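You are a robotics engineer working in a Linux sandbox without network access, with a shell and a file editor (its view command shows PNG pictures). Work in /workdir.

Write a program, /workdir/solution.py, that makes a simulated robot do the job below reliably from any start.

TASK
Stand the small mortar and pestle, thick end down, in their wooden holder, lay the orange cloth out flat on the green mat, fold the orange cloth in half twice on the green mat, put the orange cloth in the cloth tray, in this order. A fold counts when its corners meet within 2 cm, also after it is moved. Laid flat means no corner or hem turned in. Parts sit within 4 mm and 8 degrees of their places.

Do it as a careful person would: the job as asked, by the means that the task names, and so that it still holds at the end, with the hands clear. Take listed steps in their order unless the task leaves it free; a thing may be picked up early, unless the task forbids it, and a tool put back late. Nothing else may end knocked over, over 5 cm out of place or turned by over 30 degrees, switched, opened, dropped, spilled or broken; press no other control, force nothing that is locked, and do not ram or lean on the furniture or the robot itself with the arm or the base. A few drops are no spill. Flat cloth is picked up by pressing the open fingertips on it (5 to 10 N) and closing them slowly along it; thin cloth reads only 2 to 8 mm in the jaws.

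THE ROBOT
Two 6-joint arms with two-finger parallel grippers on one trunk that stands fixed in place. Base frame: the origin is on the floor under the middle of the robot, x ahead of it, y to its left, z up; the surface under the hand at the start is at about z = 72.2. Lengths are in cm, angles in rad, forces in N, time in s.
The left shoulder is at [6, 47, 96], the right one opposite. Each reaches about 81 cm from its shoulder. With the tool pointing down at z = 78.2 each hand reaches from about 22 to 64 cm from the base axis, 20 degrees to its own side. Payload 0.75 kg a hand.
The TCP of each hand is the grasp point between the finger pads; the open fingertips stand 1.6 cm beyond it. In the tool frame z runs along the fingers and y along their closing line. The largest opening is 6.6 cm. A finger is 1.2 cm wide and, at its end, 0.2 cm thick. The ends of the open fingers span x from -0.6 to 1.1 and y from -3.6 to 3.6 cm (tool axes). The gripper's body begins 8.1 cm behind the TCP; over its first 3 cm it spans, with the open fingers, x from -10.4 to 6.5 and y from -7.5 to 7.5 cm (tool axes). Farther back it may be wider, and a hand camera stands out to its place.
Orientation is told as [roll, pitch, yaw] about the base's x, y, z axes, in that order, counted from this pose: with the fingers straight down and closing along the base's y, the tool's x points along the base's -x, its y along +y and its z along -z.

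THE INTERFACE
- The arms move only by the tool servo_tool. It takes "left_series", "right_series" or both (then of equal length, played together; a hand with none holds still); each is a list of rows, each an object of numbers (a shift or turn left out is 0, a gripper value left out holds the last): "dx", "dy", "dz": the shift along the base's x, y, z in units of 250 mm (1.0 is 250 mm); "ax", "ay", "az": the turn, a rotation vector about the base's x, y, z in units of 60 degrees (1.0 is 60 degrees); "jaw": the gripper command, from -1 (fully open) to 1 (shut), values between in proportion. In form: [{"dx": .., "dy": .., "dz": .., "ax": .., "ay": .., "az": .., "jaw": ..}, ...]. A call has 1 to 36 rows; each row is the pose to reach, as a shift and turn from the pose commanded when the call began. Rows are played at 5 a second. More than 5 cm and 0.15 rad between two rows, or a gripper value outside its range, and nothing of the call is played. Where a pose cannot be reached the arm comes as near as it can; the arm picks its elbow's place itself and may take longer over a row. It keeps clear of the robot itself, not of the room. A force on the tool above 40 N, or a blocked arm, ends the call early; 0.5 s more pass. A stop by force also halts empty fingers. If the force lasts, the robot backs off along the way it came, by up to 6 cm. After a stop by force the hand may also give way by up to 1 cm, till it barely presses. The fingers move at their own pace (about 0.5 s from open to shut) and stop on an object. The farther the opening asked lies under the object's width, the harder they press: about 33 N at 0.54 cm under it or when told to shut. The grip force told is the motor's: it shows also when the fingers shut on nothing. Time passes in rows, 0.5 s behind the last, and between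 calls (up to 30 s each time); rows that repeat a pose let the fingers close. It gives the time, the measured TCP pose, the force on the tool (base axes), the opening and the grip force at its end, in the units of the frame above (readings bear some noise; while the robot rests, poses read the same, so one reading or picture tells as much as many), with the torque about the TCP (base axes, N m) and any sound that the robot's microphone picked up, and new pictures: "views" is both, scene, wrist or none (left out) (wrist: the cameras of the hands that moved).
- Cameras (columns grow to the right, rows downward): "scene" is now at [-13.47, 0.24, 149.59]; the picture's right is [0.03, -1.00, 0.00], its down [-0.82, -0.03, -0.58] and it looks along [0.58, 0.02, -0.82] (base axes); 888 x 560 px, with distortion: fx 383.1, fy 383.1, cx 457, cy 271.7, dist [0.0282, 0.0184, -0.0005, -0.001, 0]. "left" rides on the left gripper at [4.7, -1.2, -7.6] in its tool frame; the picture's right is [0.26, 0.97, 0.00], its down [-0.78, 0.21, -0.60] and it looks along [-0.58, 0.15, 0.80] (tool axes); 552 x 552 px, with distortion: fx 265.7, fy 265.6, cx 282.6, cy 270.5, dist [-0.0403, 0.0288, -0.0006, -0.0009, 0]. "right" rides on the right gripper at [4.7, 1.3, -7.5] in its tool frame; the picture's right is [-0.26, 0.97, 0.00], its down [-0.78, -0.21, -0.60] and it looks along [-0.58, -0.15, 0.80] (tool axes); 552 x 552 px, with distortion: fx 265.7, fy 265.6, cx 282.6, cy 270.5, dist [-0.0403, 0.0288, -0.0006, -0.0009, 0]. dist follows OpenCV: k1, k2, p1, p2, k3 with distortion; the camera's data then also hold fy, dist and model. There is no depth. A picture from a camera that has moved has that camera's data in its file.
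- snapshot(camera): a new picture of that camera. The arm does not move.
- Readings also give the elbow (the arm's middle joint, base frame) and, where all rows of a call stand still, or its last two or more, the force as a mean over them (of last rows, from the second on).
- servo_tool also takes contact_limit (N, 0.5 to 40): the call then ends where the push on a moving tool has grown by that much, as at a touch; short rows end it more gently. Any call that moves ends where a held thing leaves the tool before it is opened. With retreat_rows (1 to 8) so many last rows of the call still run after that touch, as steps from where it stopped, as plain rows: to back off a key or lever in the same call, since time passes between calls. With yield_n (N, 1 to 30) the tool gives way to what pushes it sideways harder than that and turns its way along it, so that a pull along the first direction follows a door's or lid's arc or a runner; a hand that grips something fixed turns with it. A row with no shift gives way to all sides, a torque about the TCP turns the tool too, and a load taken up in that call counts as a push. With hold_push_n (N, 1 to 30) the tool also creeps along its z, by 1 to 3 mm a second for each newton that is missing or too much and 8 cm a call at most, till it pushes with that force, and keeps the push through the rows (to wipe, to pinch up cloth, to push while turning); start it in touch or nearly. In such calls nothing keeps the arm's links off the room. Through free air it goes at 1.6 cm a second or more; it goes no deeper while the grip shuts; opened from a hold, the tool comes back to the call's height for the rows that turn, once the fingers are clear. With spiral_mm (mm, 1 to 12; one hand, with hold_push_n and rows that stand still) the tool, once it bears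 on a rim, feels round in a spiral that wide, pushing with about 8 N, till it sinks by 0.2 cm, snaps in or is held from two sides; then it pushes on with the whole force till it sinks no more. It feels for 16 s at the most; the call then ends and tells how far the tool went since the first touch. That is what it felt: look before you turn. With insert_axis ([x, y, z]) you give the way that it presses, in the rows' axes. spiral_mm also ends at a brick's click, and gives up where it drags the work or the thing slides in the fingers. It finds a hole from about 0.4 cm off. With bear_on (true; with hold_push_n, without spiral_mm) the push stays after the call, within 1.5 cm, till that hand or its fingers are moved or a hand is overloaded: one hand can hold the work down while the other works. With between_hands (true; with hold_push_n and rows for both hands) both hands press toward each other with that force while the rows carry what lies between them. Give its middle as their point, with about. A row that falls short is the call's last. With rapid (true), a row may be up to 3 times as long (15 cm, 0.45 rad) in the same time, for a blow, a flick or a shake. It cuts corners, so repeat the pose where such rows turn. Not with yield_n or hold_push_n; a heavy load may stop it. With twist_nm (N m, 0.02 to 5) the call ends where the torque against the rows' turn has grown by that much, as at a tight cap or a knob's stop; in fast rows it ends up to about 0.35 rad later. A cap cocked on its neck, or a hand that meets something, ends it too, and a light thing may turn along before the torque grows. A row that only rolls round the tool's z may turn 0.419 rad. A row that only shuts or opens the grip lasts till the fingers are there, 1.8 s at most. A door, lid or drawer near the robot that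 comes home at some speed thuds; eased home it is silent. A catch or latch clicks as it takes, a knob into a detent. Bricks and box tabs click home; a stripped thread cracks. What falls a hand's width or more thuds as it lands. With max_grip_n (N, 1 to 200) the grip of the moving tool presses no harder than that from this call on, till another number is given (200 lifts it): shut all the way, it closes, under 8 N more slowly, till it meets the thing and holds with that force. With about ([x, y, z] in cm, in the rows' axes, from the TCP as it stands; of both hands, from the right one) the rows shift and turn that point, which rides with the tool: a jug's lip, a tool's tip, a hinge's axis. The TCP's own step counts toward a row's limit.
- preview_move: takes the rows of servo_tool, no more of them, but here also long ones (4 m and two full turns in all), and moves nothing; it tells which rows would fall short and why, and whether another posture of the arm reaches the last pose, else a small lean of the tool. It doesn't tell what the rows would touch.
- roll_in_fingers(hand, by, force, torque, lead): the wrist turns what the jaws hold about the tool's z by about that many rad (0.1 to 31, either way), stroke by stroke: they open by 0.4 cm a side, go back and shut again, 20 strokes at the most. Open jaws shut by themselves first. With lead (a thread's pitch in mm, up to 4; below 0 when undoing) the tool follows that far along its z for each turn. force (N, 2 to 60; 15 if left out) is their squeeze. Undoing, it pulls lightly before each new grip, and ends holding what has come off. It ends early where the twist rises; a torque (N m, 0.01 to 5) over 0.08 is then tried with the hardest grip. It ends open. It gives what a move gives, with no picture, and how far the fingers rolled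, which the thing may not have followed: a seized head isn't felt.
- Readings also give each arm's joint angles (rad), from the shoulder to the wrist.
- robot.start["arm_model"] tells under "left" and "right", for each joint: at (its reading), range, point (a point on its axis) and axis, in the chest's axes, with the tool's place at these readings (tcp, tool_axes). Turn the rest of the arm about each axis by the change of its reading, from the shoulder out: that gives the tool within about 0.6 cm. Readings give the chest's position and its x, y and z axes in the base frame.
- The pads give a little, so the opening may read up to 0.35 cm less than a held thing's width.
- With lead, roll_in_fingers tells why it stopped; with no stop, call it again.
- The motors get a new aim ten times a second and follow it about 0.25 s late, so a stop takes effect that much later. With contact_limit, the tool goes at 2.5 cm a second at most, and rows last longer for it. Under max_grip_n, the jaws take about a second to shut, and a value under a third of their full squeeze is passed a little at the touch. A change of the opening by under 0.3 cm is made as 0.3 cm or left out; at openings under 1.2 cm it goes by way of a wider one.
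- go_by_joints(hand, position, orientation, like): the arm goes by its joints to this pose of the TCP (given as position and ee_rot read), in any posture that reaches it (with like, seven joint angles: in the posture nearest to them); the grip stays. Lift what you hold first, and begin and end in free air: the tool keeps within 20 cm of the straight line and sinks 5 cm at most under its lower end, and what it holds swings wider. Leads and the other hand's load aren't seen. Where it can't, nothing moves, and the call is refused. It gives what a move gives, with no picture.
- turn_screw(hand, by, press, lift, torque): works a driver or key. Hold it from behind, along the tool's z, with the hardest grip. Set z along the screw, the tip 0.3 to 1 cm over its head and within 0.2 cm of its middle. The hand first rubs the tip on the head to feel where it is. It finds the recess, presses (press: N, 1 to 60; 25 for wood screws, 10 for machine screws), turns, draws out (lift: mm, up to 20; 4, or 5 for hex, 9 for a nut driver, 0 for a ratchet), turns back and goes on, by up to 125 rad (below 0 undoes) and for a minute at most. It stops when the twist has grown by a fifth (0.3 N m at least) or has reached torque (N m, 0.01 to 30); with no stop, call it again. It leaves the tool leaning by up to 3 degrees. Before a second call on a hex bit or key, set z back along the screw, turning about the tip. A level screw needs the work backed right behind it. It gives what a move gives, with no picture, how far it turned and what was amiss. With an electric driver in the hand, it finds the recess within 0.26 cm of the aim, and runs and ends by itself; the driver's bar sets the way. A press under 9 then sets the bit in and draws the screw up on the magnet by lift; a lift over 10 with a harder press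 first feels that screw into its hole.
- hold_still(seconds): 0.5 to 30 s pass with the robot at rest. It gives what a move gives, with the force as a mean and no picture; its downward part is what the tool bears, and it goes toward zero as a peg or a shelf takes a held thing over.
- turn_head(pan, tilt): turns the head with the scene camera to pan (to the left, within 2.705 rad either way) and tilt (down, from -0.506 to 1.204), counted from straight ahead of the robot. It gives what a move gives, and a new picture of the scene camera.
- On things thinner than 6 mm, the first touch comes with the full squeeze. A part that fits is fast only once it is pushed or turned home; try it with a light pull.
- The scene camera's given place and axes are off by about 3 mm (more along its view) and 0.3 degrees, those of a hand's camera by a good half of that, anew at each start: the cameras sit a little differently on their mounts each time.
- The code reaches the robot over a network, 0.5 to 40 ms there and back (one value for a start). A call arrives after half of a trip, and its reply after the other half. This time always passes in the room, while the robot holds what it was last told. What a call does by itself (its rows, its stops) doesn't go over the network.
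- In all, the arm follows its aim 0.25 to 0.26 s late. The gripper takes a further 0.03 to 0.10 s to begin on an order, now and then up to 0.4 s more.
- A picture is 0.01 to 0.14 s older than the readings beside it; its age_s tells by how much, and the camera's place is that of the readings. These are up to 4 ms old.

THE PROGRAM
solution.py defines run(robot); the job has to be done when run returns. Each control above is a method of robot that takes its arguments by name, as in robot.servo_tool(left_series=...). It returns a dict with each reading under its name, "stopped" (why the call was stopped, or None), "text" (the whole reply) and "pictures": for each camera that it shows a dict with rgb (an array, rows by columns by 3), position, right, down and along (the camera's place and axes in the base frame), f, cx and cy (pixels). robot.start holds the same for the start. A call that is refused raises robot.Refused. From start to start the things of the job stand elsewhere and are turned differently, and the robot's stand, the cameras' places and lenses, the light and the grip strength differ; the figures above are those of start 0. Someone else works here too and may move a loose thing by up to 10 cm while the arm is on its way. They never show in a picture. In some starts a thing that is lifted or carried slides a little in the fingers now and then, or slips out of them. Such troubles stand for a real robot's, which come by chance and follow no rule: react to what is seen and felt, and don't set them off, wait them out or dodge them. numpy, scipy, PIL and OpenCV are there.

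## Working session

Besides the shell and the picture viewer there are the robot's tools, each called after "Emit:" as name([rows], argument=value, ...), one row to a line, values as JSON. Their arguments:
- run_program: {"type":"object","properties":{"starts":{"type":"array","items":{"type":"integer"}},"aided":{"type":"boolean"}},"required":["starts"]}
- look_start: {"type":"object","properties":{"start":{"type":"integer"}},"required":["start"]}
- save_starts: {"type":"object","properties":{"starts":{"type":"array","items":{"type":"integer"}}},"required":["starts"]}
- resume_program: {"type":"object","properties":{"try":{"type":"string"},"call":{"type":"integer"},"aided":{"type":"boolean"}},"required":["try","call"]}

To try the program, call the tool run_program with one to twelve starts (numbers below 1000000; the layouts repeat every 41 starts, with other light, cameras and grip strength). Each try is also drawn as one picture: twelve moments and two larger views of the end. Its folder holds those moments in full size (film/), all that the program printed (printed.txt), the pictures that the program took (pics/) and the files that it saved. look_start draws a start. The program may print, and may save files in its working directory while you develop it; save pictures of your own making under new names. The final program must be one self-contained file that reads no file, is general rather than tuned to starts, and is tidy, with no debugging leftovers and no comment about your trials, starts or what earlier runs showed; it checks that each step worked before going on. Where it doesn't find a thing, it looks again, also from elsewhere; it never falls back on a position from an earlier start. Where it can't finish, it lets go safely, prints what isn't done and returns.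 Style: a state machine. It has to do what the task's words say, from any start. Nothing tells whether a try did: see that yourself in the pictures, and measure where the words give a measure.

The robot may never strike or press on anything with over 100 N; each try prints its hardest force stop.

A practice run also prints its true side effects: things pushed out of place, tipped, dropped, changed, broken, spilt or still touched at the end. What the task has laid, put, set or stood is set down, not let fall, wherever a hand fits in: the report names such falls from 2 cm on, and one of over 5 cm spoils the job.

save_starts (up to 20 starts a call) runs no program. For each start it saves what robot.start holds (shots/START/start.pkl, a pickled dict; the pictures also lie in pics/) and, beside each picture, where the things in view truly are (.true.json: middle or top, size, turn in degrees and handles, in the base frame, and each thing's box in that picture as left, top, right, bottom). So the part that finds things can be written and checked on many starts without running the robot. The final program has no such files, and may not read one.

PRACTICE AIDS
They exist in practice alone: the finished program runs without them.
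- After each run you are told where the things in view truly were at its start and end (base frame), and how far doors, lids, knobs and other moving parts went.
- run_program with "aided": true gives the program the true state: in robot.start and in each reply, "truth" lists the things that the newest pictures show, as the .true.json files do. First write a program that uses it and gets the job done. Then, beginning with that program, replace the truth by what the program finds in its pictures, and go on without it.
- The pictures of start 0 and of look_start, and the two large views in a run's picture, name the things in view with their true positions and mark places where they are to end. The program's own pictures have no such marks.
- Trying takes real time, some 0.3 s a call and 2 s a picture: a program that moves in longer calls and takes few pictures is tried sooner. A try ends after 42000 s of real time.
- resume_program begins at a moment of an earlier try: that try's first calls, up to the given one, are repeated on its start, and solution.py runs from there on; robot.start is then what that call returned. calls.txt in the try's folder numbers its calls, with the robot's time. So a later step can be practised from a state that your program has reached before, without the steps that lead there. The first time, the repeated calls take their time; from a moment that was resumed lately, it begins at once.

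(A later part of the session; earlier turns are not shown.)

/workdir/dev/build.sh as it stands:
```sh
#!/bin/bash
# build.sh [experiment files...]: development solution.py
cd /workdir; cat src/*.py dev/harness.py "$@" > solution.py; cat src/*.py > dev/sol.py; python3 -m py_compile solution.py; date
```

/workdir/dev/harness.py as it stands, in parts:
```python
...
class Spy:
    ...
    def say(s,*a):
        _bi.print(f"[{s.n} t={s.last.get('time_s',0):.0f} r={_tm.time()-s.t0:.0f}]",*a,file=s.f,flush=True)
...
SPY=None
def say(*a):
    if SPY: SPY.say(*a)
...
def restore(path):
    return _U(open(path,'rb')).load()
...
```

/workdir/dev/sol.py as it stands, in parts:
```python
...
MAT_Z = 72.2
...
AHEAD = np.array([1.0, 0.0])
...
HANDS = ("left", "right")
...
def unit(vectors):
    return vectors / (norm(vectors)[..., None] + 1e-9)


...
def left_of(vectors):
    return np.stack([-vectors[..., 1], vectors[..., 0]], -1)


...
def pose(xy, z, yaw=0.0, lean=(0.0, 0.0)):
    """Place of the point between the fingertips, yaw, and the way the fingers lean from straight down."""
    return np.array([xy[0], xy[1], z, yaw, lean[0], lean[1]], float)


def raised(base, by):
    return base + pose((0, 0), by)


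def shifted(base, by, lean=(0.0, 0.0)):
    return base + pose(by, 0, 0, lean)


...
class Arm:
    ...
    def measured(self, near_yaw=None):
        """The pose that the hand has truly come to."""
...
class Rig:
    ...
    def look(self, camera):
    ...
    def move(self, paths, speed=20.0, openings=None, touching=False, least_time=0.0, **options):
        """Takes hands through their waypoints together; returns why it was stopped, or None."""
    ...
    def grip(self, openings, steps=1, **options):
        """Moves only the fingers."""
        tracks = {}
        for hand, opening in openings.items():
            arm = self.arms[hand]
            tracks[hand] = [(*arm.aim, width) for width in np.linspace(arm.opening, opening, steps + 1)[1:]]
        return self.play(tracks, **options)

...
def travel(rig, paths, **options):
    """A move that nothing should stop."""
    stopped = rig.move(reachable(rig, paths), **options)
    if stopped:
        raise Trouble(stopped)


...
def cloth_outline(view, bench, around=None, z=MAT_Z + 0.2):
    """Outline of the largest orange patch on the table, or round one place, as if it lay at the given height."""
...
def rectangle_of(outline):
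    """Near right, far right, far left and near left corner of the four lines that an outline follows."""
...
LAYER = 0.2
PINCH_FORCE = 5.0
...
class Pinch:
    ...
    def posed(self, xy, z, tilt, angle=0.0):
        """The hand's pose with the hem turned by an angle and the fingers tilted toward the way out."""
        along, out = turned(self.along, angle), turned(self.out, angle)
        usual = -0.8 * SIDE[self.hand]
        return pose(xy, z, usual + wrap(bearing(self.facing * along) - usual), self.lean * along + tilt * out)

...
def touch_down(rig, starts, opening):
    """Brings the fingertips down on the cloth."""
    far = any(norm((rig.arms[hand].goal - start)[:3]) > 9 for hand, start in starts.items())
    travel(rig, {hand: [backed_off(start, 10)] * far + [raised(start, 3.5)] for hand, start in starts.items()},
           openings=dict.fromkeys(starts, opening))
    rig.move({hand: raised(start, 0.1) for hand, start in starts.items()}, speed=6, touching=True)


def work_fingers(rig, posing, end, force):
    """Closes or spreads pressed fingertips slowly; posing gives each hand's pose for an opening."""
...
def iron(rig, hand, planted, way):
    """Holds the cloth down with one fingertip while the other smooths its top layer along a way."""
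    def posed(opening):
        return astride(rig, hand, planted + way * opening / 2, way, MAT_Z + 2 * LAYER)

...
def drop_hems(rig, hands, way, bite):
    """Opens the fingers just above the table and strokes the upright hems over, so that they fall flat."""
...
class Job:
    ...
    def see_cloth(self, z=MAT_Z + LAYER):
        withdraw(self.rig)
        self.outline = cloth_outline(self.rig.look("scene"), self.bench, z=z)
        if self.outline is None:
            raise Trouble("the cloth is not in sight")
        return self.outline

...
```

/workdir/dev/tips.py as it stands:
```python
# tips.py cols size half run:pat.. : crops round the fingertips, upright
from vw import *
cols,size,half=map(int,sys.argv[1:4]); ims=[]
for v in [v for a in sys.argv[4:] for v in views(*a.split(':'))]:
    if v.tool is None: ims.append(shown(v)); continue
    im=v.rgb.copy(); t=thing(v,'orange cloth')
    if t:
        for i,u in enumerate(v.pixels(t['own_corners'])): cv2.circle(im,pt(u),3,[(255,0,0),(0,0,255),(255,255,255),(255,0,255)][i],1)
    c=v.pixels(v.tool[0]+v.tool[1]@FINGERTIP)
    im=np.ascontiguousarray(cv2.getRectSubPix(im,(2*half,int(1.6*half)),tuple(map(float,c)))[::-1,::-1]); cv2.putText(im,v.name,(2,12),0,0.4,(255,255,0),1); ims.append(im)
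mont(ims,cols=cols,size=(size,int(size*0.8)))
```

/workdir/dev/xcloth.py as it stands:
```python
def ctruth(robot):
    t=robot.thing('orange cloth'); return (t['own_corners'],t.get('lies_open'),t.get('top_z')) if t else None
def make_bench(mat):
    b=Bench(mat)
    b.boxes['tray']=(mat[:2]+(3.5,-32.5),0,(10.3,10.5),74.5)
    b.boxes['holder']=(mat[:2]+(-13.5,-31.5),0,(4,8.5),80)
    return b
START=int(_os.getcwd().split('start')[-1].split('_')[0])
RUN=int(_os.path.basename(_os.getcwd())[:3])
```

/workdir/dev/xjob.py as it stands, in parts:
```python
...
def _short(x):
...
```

View /tmp/m.png

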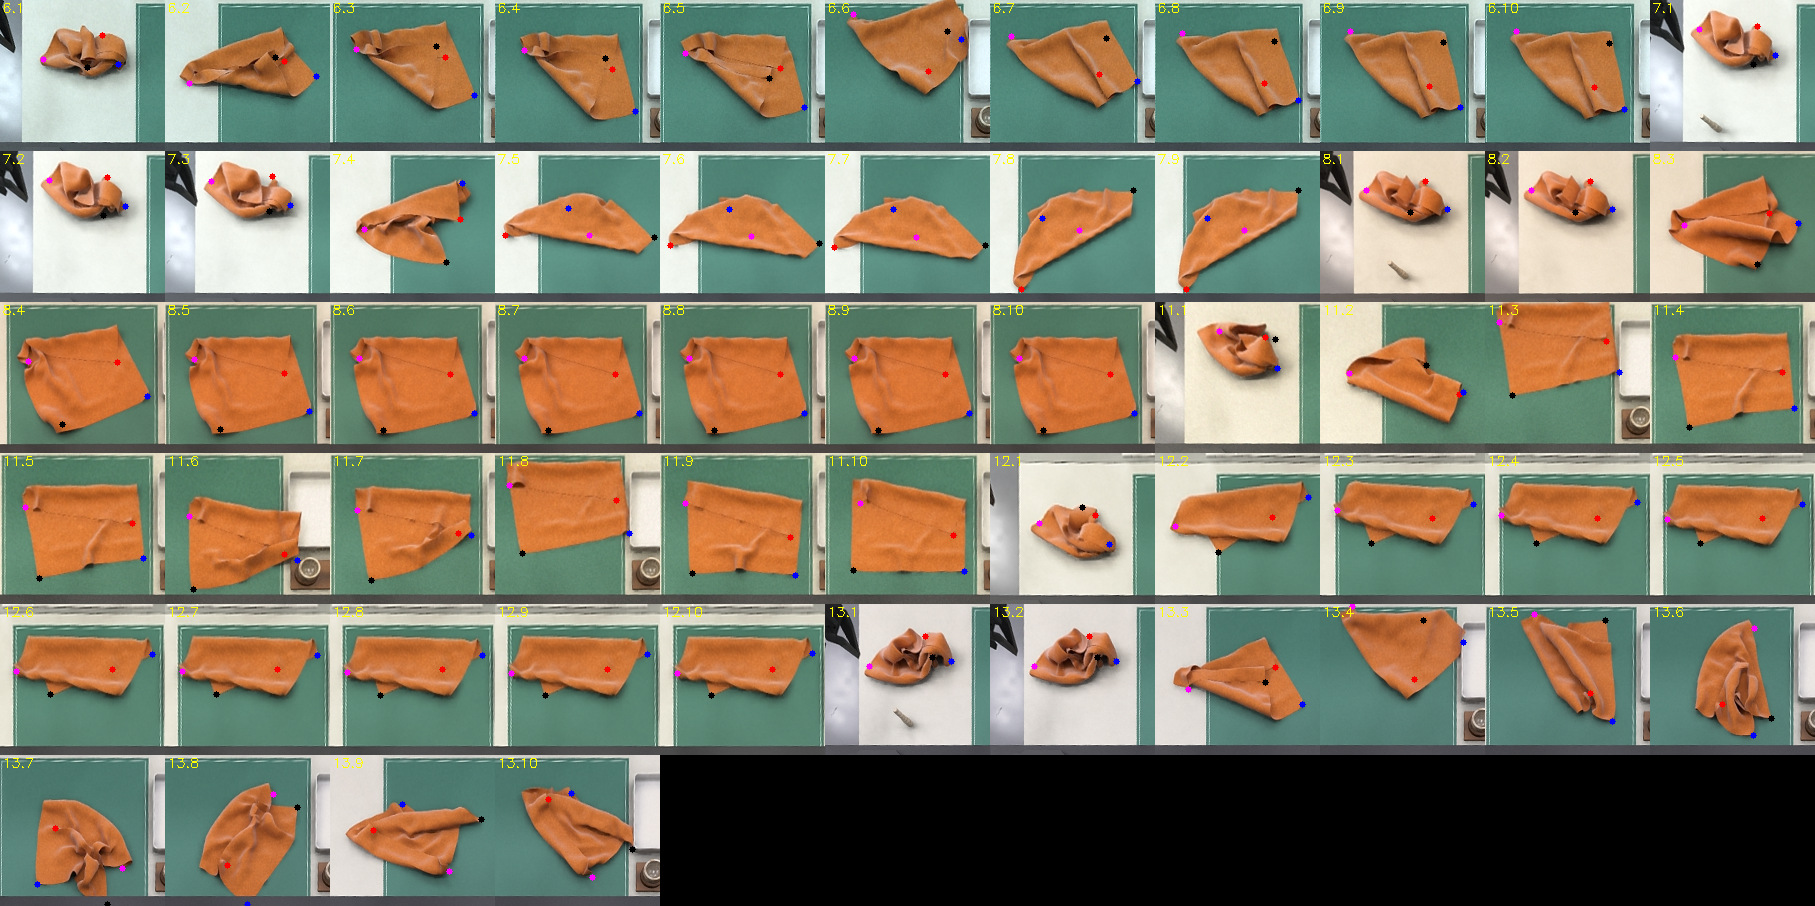

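```bash
cd /workdir/dev; FROM=2 python3 top.py 3.6 11 '055*start14' '055*start15' '055*start16' '055*start17' '055*start18' '055*start19'; cat e7.py
```

```text
def drag_out(rig,bench,tip,inward,z):
    mat=bench.mat; A=rig.arms['left']; xy=tip+2.3*inward
    c=sorted(pinch_poses(A,bench,xy,bearing(inward),z)+[(k+0.3,p) for k,p in pinch_poses(A,bench,xy,bearing(-inward),z)],key=lambda i:i[0])
    if not c: return None
    g=c[0][1]; pinch(rig,{'left':g},5.5); say('single',g,A.width)
    if not holding(rig,['left']): let_go(rig,['left']); return [xy]
    x=40; y=max(mat[1]-13,-14)
    rig.move({'left':[A.within_reach(p) for p in (pose((0.5*g[0]+20,g[1]),100,g[3]),pose((x,g[1]*0.7),114,-1.2),pose((x,y),114,-1.2))]})
    rig.look('scene'); say('hang',ctruth(SPY))
    rig.move({'left':[A.within_reach(pose((x,y+50*s),114-40.5*s,-1.2)) for s in (0.25,0.5,0.75,1)]},speed=16)
    end=A.goal[:2]; say('w',A.width)
    let_go(rig,['left']); return [end]
def spread(rig,bench,goals):
    mat=bench.mat
    pinch(rig,goals); say('pair',goals,[a.width for a in rig.arms.values()])
    if not holding(rig,HANDS): let_go(rig,HANDS); return [g[:2] for g in goals.values()]
    d=(goals['left']-goals['right'])[:2]; span=norm(d); mid=(goals['left']+goals['right'])[:2]/2
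    tw={h:wrap(goals[h][3]-bearing(-SIDE[h]*d)) for h in HANDS}
    y0=mat[1]*0.6; x1=min(mat[0]+18,57); x0=max(22,x1-34)
    up={h:rig.arms[h].within_reach(raised(goals[h],22)+pose((np.array([38,y0])-mid)*0.6,0)) for h in HANDS}
    rig.move(together([up,carried_pair(rig,(38,y0),107,span,tw)]),speed=16)
    rig.look('scene'); say('hang',ctruth(SPY),[a.width for a in rig.arms.values()])
    rig.move(carried_pair(rig,(x0,y0),105,span,tw),speed=14)
    rig.move(together([carried_pair(rig,(x0+(x1-x0)*s,y0),102-28.8*s,span,tw) for s in (0,0.25,0.5,0.75,1)]),speed=14)
    say('w',[a.width for a in rig.arms.values()])
    ends=[a.goal[:2] for a in rig.arms.values()]
    let_go(rig,HANDS); return ends
def flatten(rig,bench,rounds):
    held=[]
    for k in range(rounds+1):
        o=cloth_outline(rig.look('scene'),bench,73.2 if k==0 else 72.4); ar=area_of(o); say('LOOK',k,ar,ctruth(SPY))
        checkpoint((rig,bench,held),'look')
        if k==rounds or (ar>860 and (ctruth(SPY)[1] or 1)>0.97): return
        done=None
        if k>0 and ar>330:
            c=[]
            for ends,ang,bulge in straight_sides(o):
                L=norm(ends[1]-ends[0])
                cost=abs(L-29.5)*(0.1 if L<29.5 else 0.15)+0.8*np.abs(ang-1.6).sum()+0.4*bulge
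                if len(held)==2 and max(min(norm(e-h) for e in ends) for h in held)<6: cost+=3
                c.append((cost,ends,ang,L,bulge))
            for cost,ends,ang,L,bulge in sorted(c,key=lambda i:i[0]):
                w=unit(ends[1]-ends[0]); pts=ends+np.outer([2.0,-2.0],w)+1.2*left_of(w)
                goals=pinch_pair(rig,bench,pts); say('side',cost,ends.ravel(),ang,L,bulge,goals is not None)
                if goals and cost<3.5: done=spread(rig,bench,goals); break
        if done is None:
            ang=inner_angles(o); ref=np.mean(held,0) if held else o.mean(0)
            for i in sorted(tips_of(o),key=lambda i:ang[i]*4-norm(o[i]-ref)):
                inward=unit(o[norm(o-o[i])<5].mean(0)-o[i])
                done=drag_out(rig,bench,o[i],inward,MAT_Z+0.4)
                if done: break
        held=done
def main(robot):
    rig,cal=calibrate(robot); bench=make_bench(cal.mat)
    flatten(rig,bench,4)
```

View /tmp/m.png

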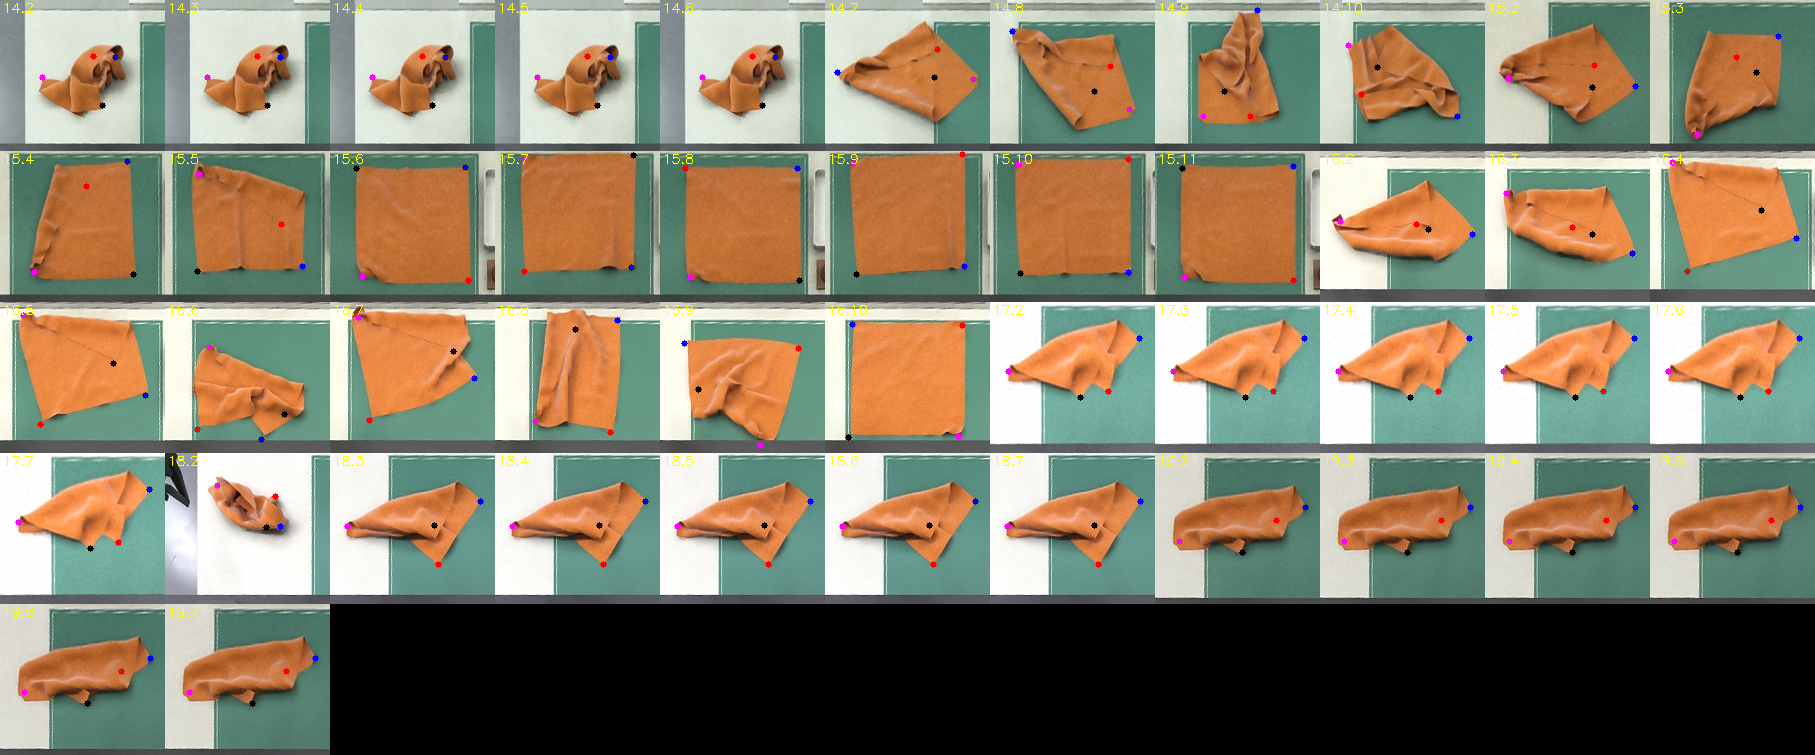

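```bash
cd /workdir/dev; FROM=0 python3 top.py 3.6 10 '009*'; ls . ../runs | tr '\n' ' ' | cut -c1-3000; grep -l "def pinch_pair" -r . ../runs/009_start5 | head
```

```text
.: a1.py a2.py a3.py a4.py a5.py a6.py build.sh e1.py e10.py e11.py e12.py e13.py e14.py e15.py e16.py e17.py e18.py e19.py e2.py e20.py e21.py e22.py e3.py e4.py e5.py e6.py e7.py e8.py e9.py geo.py harness.py lg lib0.py mont.py ocol.py sol.py t.py tips.py top.py tr.sh vw.py xcal.py xcloth.py xfilm.py xjob.py xpiece.py xrub.py xscoop.py xtrial.py z.py z2.py z3.py zside.py  ../runs: 002_start0 003_start0 003_start15 003_start17 003_start4 004_start15 004_start17 004_start4 005_start15 005_start4 006_start0 006_start15 006_start16 006_start4 006_start6 006_start7 007_start3 008_start3 009_start0 009_start1 009_start11 009_start15 009_start16 009_start17 009_start4 009_start5 009_start6 009_start7 009_start8 009_start9 010_start16 011_start16 012_start16 013_start16 014_start16 015_start16 016_start16 017_start16 018_start16 019_start16 020_start16 021_start16 022_start16 023_start16 024_start16 025_start16 026_start16 027_start16 028_start16 029_start16 030_start16 031_start16 032_start16 033_start16 034_start16 035_start16 036_start16 037_start16 038_start16 039_start16 040_start16 041_start16 042_start16 043_start16 044_start16 045_start16 046_start16 047_start16 048_start16 049_start16 050_start0 050_start2 051_start10 051_start12 051_start18 051_start2 051_start5 051_start9 052_start0 052_start2 052_start9 053_start0 053_start10 053_start2 053_start5 054_start1 054_start10 054_start2 054_start3 054_start4 054_start5 055_start11 055_start12 055_start13 055_start14 055_start15 055_start16 055_start17 055_start18 055_start19 055_start6 055_start7 055_start8 
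../runs/009_start5/solution.py
```

View /tmp/m.png

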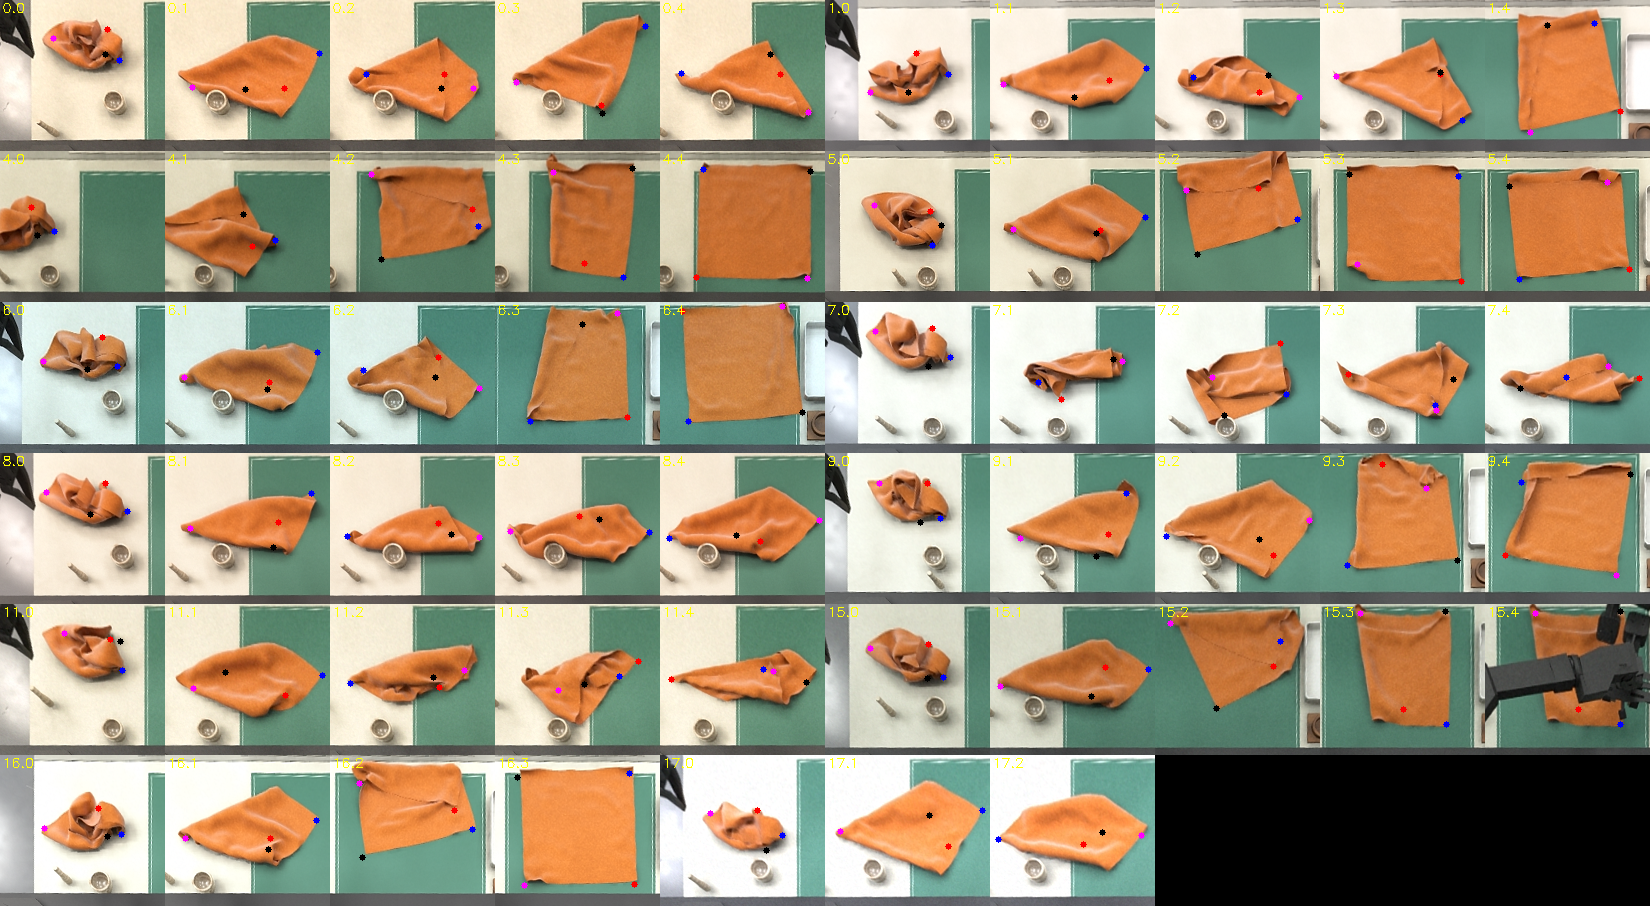

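```bash
cd /workdir; for s in 11 15 16; do dev/lg "055_start$s" "take_hems|TROUB" 420; done; which gcc cc g++ clang; python3 -c "import mujoco" ; python3 -c "import numba"; python3 -c "import torch"
```

```text
== 055_start11
[168 t=204 r=231] take_hems ['P', 'l', [52.18, 55.18], [0.87, 0.49], 0.0] -> None [0.61, 6.6], [[51.8, 38.5, 72.8], [42.2, 35.5, 72.1], [51.6, 36.6, 76.2], [55.3, 52.1, 72.1]], [[0.87, -0.09, -0.11], [-0.06, 0.34, 0.24]]
[181 t=233 r=319] take_hems ['P', 'l', [38.82, 37.19], [-0.93, 0.37], 0.05, 'P', 'r', [29.31, 11.91], [-0.93, 0.37], 0.29] -> None [0.29, 0.71], [[36.1, 8.4, 73.2], [37.0, 6.8, 72.3], [43.9, 17.3, 73.3], [42.1, 38.4, 72.1]], [[0.75, -0.34, -0.14], [0.32, 0.77, 0.21]]
[200 t=276 r=445] take_hems ['P', 'l', [28.03, 17.71], [-0.98, -0.18], 0.05, 'P', 'r', [33.17, -8.62], [-0.98, -0.18], 0.05] -> None [0.14, 0.17], [[42.5, -6.7, 73.6], [33.4, -9.7, 72.2], [27.7, 18.7, 72.2], [46.9, 22.8, 72.4]], [[-0.24, -0.56, 0.01], [0.05, 0.36, -0.02]]
[201 t=278 r=449] TROUBLE the cloth is not in the fingers
[211 t=298 r=480] take_hems ['P', 'l', [28.13, 17.83], [-0.98, -0.18], 0.05, 'P', 'r', [33.42, -8.54], [-0.98, -0.18], 0.05] -> None [0.15, 0.12], [[42.3, -7.0, 73.3], [33.9, -9.4, 72.4], [28.1, 18.5, 72.2], [46.8, 22.8, 72.4]], [[-0.09, -0.44, 0.02], [0.39, 0.35, 0.02]]
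[212 t=301 r=487] TROUBLE the cloth is not in the fingers
[228 t=329 r=540] take_hems ['P', 'r', [49.33, -7.5], [1.0, -0.05], 0.21, 'P', 'l', [50.89, 21.26], [1.0, -0.05], 0.05] -> None [0.75, 0.82], [[40.5, -6.7, 72.9], [31.6, -9.8, 72.3], [29.3, 21.3, 72.3], [48.7, 22.8, 73.7]], [[0.61, -0.23, 0.04], [0.74, 0.18, 0.09]]
[247 t=372 r=622] take_hems ['P', 'r', [48.07, -7.89], [0.98, -0.18], 0.09, 'P', 'l', [52.46, 20.35], [0.98, -0.18], 0.05] -> None [0.99, 0.26], [[39.3, -6.3, 72.9], [29.1, -9.2, 72.6], [29.5, 21.7, 72.3], [50.1, 18.8, 74.9]], [[0.62, -0.5, 0.03], [0.77, 0.3, 0.07]]
[248 t=374 r=627] TROUBLE the cloth is not in the fingers
== 055_start15
[173 t=207 r=232] take_hems ['P', 'l', [48.67, 49.23], [-0.67, 0.74], 0.0] -> None [0.6, 6.6], [[51.0, 33.7, 72.1], [41.7, 29.7, 72.1], [43.2, 33.6, 78.9], [50.6, 49.7, 72.1]], [[0.51, 0.22, -0.03], [0.1, 0.02, -0.0]]
[192 t=257 r=376] take_hems ['P', 'r', [51.24, -5.8], [1.0, -0.06], 0.41, 'P', 'l', [51.65, 11.13], [1.0, -0.06], 0.25] -> None [0.18, 0.18], [[48.4, 4.5, 72.4], [52.6, -5.5, 73.3], [43.2, -1.3, 72.7], [26.9, 16.3, 74.6]], [[0.69, -0.36, 0.43], [1.15, 0.47, 0.06]]
[211 t=303 r=486] take_hems ['P', 'l', [29.53, 15.2], [-1.0, -0.05], 0.05, 'P', 'r', [30.32, -11.66], [-1.0, -0.05], 0.05] -> None [0.18, 0.15], [[40.8, -7.3, 72.4], [30.3, -11.5, 73.3], [29.4, 16.2, 72.2], [55.1, 16.0, 74.6]], [[0.04, -0.4, 0.02], [-0.15, 0.25, -0.03]]
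[230 t=348 r=575] take_hems ['P', 'l', [29.63, 15.51], [-1.0, -0.04], 0.05, 'P', 'r', [30.16, -11.31], [-1.0, -0.04], 0.05] -> None [0.18, 0.12], [[29.5, 16.9, 72.2], [30.2, -11.4, 73.4], [59.8, -13.3, 72.3], [59.0, 17.3, 72.3]], [[-0.08, -0.12, -0.01], [-0.01, 0.43, -0.03]]
[249 t=390 r=644] take_hems ['P', 'l', [28.82, 14.63], [-1.0, -0.07], 0.05, 'P', 'r', [30.32, -12.29], [-1.0, -0.07], 0.05] -> None [0.15, 0.09], [[59.7, -13.7, 72.3], [30.3, -12.0, 73.4], [28.5, 15.7, 72.2], [58.4, 16.8, 73.7]], [[-0.19, -0.46, 0.01], [-0.12, 0.52, 0.02]]
[250 t=391 r=648] TROUBLE the cloth is not in the fingers
[260 t=411 r=677] take_hems ['P', 'l', [28.75, 14.62], [-1.0, -0.03], 0.05, 'P', 'r', [29.07, -12.82], [-1.0, -0.03], 0.05] -> None [0.48, 0.18], [[58.9, -14.2, 72.3], [29.2, -13.2, 73.9], [28.5, 15.7, 72.2], [58.2, 16.3, 73.7]], [[0.0, -0.51, -0.03], [0.04, 0.84, -0.02]]
== 055_start16
[180 t=213 r=256] take_hems ['P', 'l', [40.5, 46.43], [-0.8, 0.6], 0.0] -> None [0.7, 6.58], [[47.3, 31.9, 72.1], [40.1, 25.5, 72.1], [40.6, 29.6, 78.6], [42.7, 46.8, 72.1]], [[0.69, 0.2, -0.11], [0.14, 0.01, 0.14]]
[199 t=259 r=392] take_hems ['P', 'r', [49.99, -8.13], [1.0, 0.04], 0.37, 'P', 'l', [50.33, 16.79], [1.0, 0.04], 0.05] -> None [0.26, 0.26], [[41.0, 0.2, 72.3], [35.3, -16.5, 72.4], [40.9, -6.6, 72.6], [51.5, 18.4, 72.4]], [[0.59, -0.58, 0.35], [0.6, 0.68, 0.07]]
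[212 t=290 r=477] take_hems ['P', 'l', [30.42, 9.09], [-0.96, -0.29], 0.05, 'P', 'r', [38.32, -18.71], [-0.96, -0.29], 0.05] -> None [0.16, 0.16], [[29.2, 10.5, 72.2], [38.0, -18.7, 72.2], [45.3, -10.2, 72.4], [58.3, 15.2, 72.3]], [[-0.04, -0.46, -0.0], [-0.28, 0.19, -0.06]]
[213 t=292 r=481] TROUBLE the cloth is not in the fingers
[223 t=307 r=505] take_hems ['P', 'l', [30.22, 8.42], [-0.96, -0.27], 0.05, 'P', 'r', [37.06, -18.04], [-0.96, -0.27], 0.05] -> None [0.42, 0.1], [[28.8, 10.0, 72.3], [36.8, -17.7, 73.4], [44.2, -10.6, 72.4], [58.0, 14.3, 72.3]], [[-0.01, -0.62, 0.06], [0.04, 0.4, -0.04]]
[224 t=310 r=513] TROUBLE the cloth is not in the fingers
[234 t=325 r=544] take_hems ['P', 'r', [37.88, -11.28], [0.92, -0.39], 0.2, 'P', 'l', [48.99, 11.96], [0.92, -0.39], 0.2] -> None [0.31, 0.26], [[26.7, 16.6, 72.3], [24.2, -0.8, 73.1], [31.4, -7.9, 73.9], [49.2, 13.2, 74.0]], [[0.51, -0.25, 0.15], [0.32, 0.26, 0.05]]
[259 t=382 r=654] take_hems ['P', 'r', [49.32, -11.11], [1.0, -0.05], 0.05, 'P', 'l', [50.64, 17.65], [1.0, -0.05], 0.05] -> None [0.26, 0.18], [[49.4, -11.6, 72.2], [50.6, 19.8, 72.5], [38.2, 16.5, 72.5], [22.8, -1.7, 75.1]], [[0.69, 0.09, 0.14], [0.65, 0.21, -0.07]]which: no gcc in (/usr/local/sbin:/usr/local/bin:/usr/sbin:/usr/bin:/sbin:/bin)
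which: no cc in (/usr/local/sbin:/usr/local/bin:/usr/sbin:/usr/bin:/sbin:/bin)
which: no g++ in (/usr/local/sbin:/usr/local/bin:/usr/sbin:/usr/bin:/sbin:/bin)
which: no clang in (/usr/local/sbin:/usr/local/bin:/usr/sbin:/usr/bin:/sbin:/bin)
Traceback (most recent call last):
  File "<string>", line 1, in <module>
    import numba
ModuleNotFoundError: No module named 'numba'
Traceback (most recent call last):
  File "<string>", line 1, in <module>
    import torch
ModuleNotFoundError: No module named 'torch'
```

```bash
cd /workdir
cat > dev/e23.py <<'E'
class P2(Pinch):
    def setup(s,d0,d1,gap,drawn):
        s.d0,s.d1,s.GAP,s.DRAWN_TO=d0,d1,gap,drawn; s.opening=s.bite+gap; return s
    def closing(s,opening):
        d=np.interp(opening,(s.bite-0.7,s.bite-0.2),(s.d1,s.d0))
        tilt=d/max(opening,1.5)
        middle=s.spot+s.out*min(opening/2,s.DRAWN_TO-opening/2)
        return s.posed(middle,MAT_Z+LAYER+0.4*s.lean,-tilt)
def trial(job,insets,bite,d0,d1,gap=0.6,drawn=None):
    rig,bench=job.rig,job.bench
    c=job.corners; way=unit(c[0]-c[3])
    ps=[P2(h,t,a,-left_of(way),1,bite,i).setup(d0,d1,gap,drawn or bite-0.3) for h,t,a,i in zip(HANDS,c[[3,0]],(way,-way),insets)]
    for p in ps: p.facing=-1; p.lean=0.12
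    hov={p.hand:raised(p.closing(p.opening),3.5) for p in ps}
    travel(rig,{h:[raised(x,2),x] for h,x in hov.items()},openings=dict.fromkeys(HANDS,5))
    for p in ps:
        e=cloth_outline(rig.look(p.hand),bench,p.hem)-p.hem
        e=e[(np.abs(e@p.along)<0.7)&(np.abs(e@p.out)<3)]@p.out
        p.hem=p.hem+p.out*e.max()
    touch_down(rig,{p.hand:p.closing(p.opening) for p in ps},ps[0].opening)
    rig.grip(dict.fromkeys(HANDS,ps[0].opening),steps=3,hold_push_n=PINCH_FORCE)
    def dev(p):
        m=rig.arms[p.hand].measured(); return _short([(m[:2]-p.hem)@p.out,(m[:2]-p.tip)@p.along,m[2],round(-m[4:]@p.out*100,1)])
    a=[dev(p) for p in ps]
    work_fingers(rig,{p.hand:p.closing for p in ps},0.0,PINCH_FORCE)
    b=[dev(p) for p in ps]; w=[x.width for x in rig.arms.values()]
    for h in HANDS: rig.look(h)
    n=SPY.n
    ends={p.hand:p.closing(0) for p in ps}
    for k in range(2):
        if not rig.move({h:raised(e,3) for h,e in ends.items()},speed=8): break
    say('TRIAL',n,insets,bite,d0,d1,'w',w,[x.width for x in rig.arms.values()],a,b)
    rig.move({p.hand:shifted(raised(ends[p.hand],0.8),-0.5*p.out) for p in ps},speed=8)
    drop_hems(rig,HANDS,ps[0].out,bite)
def main(robot):
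    job,_=restore('/workdir/runs/055_start15/ck/243.pkl')
    job.corners=rectangle_of(job.outline)
    for insets,bite,d0,d1 in (((1.2,9),1.8,0.07,0.05),((9,1.2),2.4,0.07,0.05),((5,5),2.4,0.15,0.0),((3,7),2.4,0.1,0.1),((7,3),2.9,0.1,0.05)):
        trial(job,insets,bite,d0,d1)
    job.see_cloth()
E
dev/build.sh dev/xcloth.py dev/xjob.py dev/e23.py
```

```text
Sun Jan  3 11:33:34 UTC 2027
```

Emit:
resume_program(try="055_start15", call=243, aided=true)

```text
start 15: the program ran to its end; ended at 480 s after 69 calls; force stops 0; side effects: none; picture: runs/056_start15/film.png
truly, at the start (base frame, cm): small cream mortar middle [32.1, 30.8, 73.7], turned -106.0 degrees; small cream pestle middle [32.1, 43.8, 75.5], turned -51.0 degrees; orange cloth middle [45.2, 36.4, 74.3], its own corners [[51.0, 33.8, 72.1], [41.7, 29.6, 72.1], [41.5, 34.0, 79.6], [49.8, 49.9, 72.1]], 22% lying open; green mat top [41.5, 3.0, 72.2], turned -90.0 degrees; cloth tray top [45.0, -29.5, 72.4], turned -90.0 degrees; wooden mortar holder middle [28.0, -28.5, 73.7], turned -90.0 degrees
truly, at the end (base frame, cm): small cream mortar middle [28.2, -24.6, 74.5], turned -118.0 degrees; small cream pestle middle [28.2, -33.6, 76.3], turned -51.0 degrees; orange cloth middle [41.4, 0.7, 72.4], its own corners [[58.6, -13.5, 72.3], [27.2, -15.3, 72.4], [24.1, 13.9, 72.3], [54.4, 16.7, 73.7]], 97% lying open; green mat top [41.5, 3.0, 72.2], turned -90.0 degrees; cloth tray top [45.0, -29.5, 72.4], turned -90.0 degrees; wooden mortar holder middle [28.1, -28.8, 73.7], turned -90.0 degrees; cloth tray middle [45.0, -29.5, 73.2], turned -90.0 degrees
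```

```bash
cd /workdir; dev/lg '056*' "TRIAL|STOP|Error|Trouble|line" 300
```

```text
== 056_start15
[10 t=397 r=36] STOPPED stopped in row 4 left hand: the held thing left the tool; the commanded pose is now the measured one
[11 t=398 r=38] TRIAL 9 1.2, 9 1.8 0.07 0.05 w [0.42, 0.57] [0.0, 0.12] [[-0.74, 1.26, 72.45, 3.1], [-0.74, 9.71, 72.41, 4.4]] [[-0.93, 1.59, 72.47, 3.7], [-0.95, 10.11, 72.45, 5.5]]
[24 t=412 r=72] STOPPED stopped in row 3 left hand: the held thing left the tool; the commanded pose is now the measured one
[25 t=414 r=74] TRIAL 23 9, 1.2 2.4 0.07 0.05 w [0.63, 0.18] [0.0, 0.18] [[-0.97, 9.49, 72.45, 2.8], [-1.28, 1.6, 72.43, 3.1]] [[-1.13, 9.93, 72.57, 4.1], [-1.69, 1.95, 72.46, 4.7]]
[38 t=433 r=120] TRIAL 37 5, 5 2.4 0.15 0.0 w [0.15, 0.18] [0.15, 0.18] [[-1.0, 5.13, 72.44, 5.1], [-0.96, 5.13, 72.4, 4.8]] [[-1.41, 5.77, 72.49, 1.1], [-1.43, 5.86, 72.47, 0.7]]
[51 t=452 r=161] TRIAL 50 3, 7 2.4 0.1 0.1 w [0.24, 0.3] [0.21, 0.21] [[-0.97, 3.3, 72.44, 3.7], [-1.09, 7.23, 72.41, 3.8]] [[-1.47, 3.56, 72.48, 7.3], [-1.78, 7.8, 72.44, 8.0]]
[64 t=471 r=204] TRIAL 63 7, 3 2.9 0.1 0.05 w [0.21, 0.18] [0.21, 0.18] [[-1.42, 7.23, 72.42, 2.9], [-1.27, 3.2, 72.38, 3.0]] [[-2.06, 7.56, 72.49, 3.6], [-2.07, 3.41, 72.46, 3.4]]
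```

```bash
cd /workdir; python3 dev/tips.py 5 330 110 '056*:00[89]*' '056*:02[23]*' '056*:03[67]*' '056*:049*' '056*:050*' '056*:06[23]*'
```

```text
(no output)
```

View /tmp/m.png

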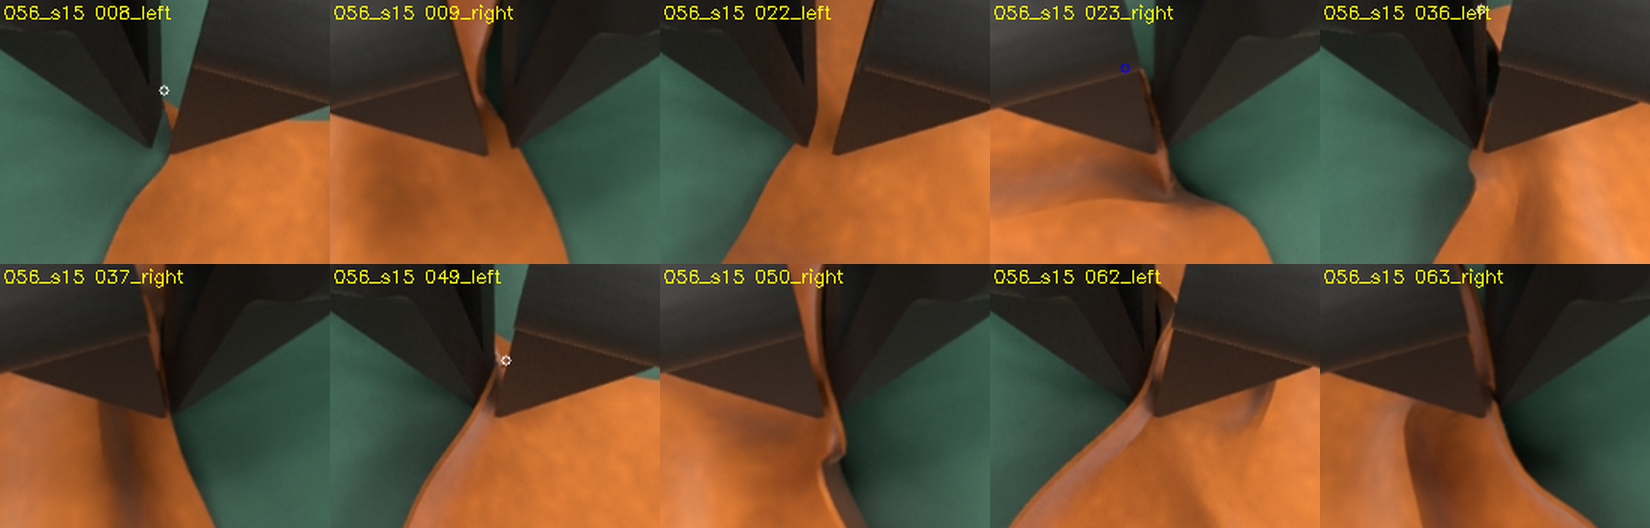

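```bash
cd /workdir
cat > dev/e24.py <<'E'
def main(robot):
    job,_=restore('/workdir/runs/055_start15/ck/243.pkl'); rig=job.rig
    c=rectangle_of(job.outline); k=c[2]; d=unit(k-c.mean(0)); say(c)
    def look():
        travel(rig,{'left':[raised(rig.arms['left'].goal,3),pose(k-(3,0),79,0.0,(0.2,0))]}); rig.look('left'); say('C',ctruth(SPY))
    look()
    iron(rig,'left',k-6.6*d,d); look()
    iron(rig,'left',k-6.0*d,d); look()
    iron(rig,'left',k-(6.3,0.9),AHEAD); look()
    iron(rig,'left',k-(0.9,6.3),left_of(AHEAD)); look()
    job.see_cloth()
E
dev/build.sh dev/xcloth.py dev/xjob.py dev/e24.py
```

```text
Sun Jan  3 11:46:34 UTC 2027
```

Emit:
resume_program(try="055_start15", call=243, aided=true)

```text
start 15: the program ran to its end; ended at 430 s after 24 calls; force stops 0; side effects: none; picture: runs/057_start15/film.png
truly, at the start (base frame, cm): small cream mortar middle [32.1, 30.8, 73.7], turned -106.0 degrees; small cream pestle middle [32.1, 43.8, 75.5], turned -51.0 degrees; orange cloth middle [45.2, 36.4, 74.3], its own corners [[51.0, 33.8, 72.1], [41.7, 29.6, 72.1], [41.5, 34.0, 79.6], [49.8, 49.9, 72.1]], 22% lying open; green mat top [41.5, 3.0, 72.2], turned -90.0 degrees; cloth tray top [45.0, -29.5, 72.4], turned -90.0 degrees; wooden mortar holder middle [28.0, -28.5, 73.7], turned -90.0 degrees
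truly, at the end (base frame, cm): small cream mortar middle [28.2, -24.6, 74.5], turned -118.0 degrees; small cream pestle middle [28.2, -33.6, 76.3], turned -51.0 degrees; orange cloth middle [46.0, 4.5, 72.3], its own corners [[64.3, -8.2, 72.1], [33.3, -13.7, 72.6], [27.5, 16.9, 72.3], [58.4, 22.5, 73.3]], 100% lying open; green mat top [41.5, 3.0, 72.2], turned -90.0 degrees; cloth tray top [45.0, -29.5, 72.4], turned -90.0 degrees; wooden mortar holder middle [28.1, -28.8, 73.7], turned -90.0 degrees; cloth tray middle [45.0, -29.5, 73.2], turned -90.0 degrees
```

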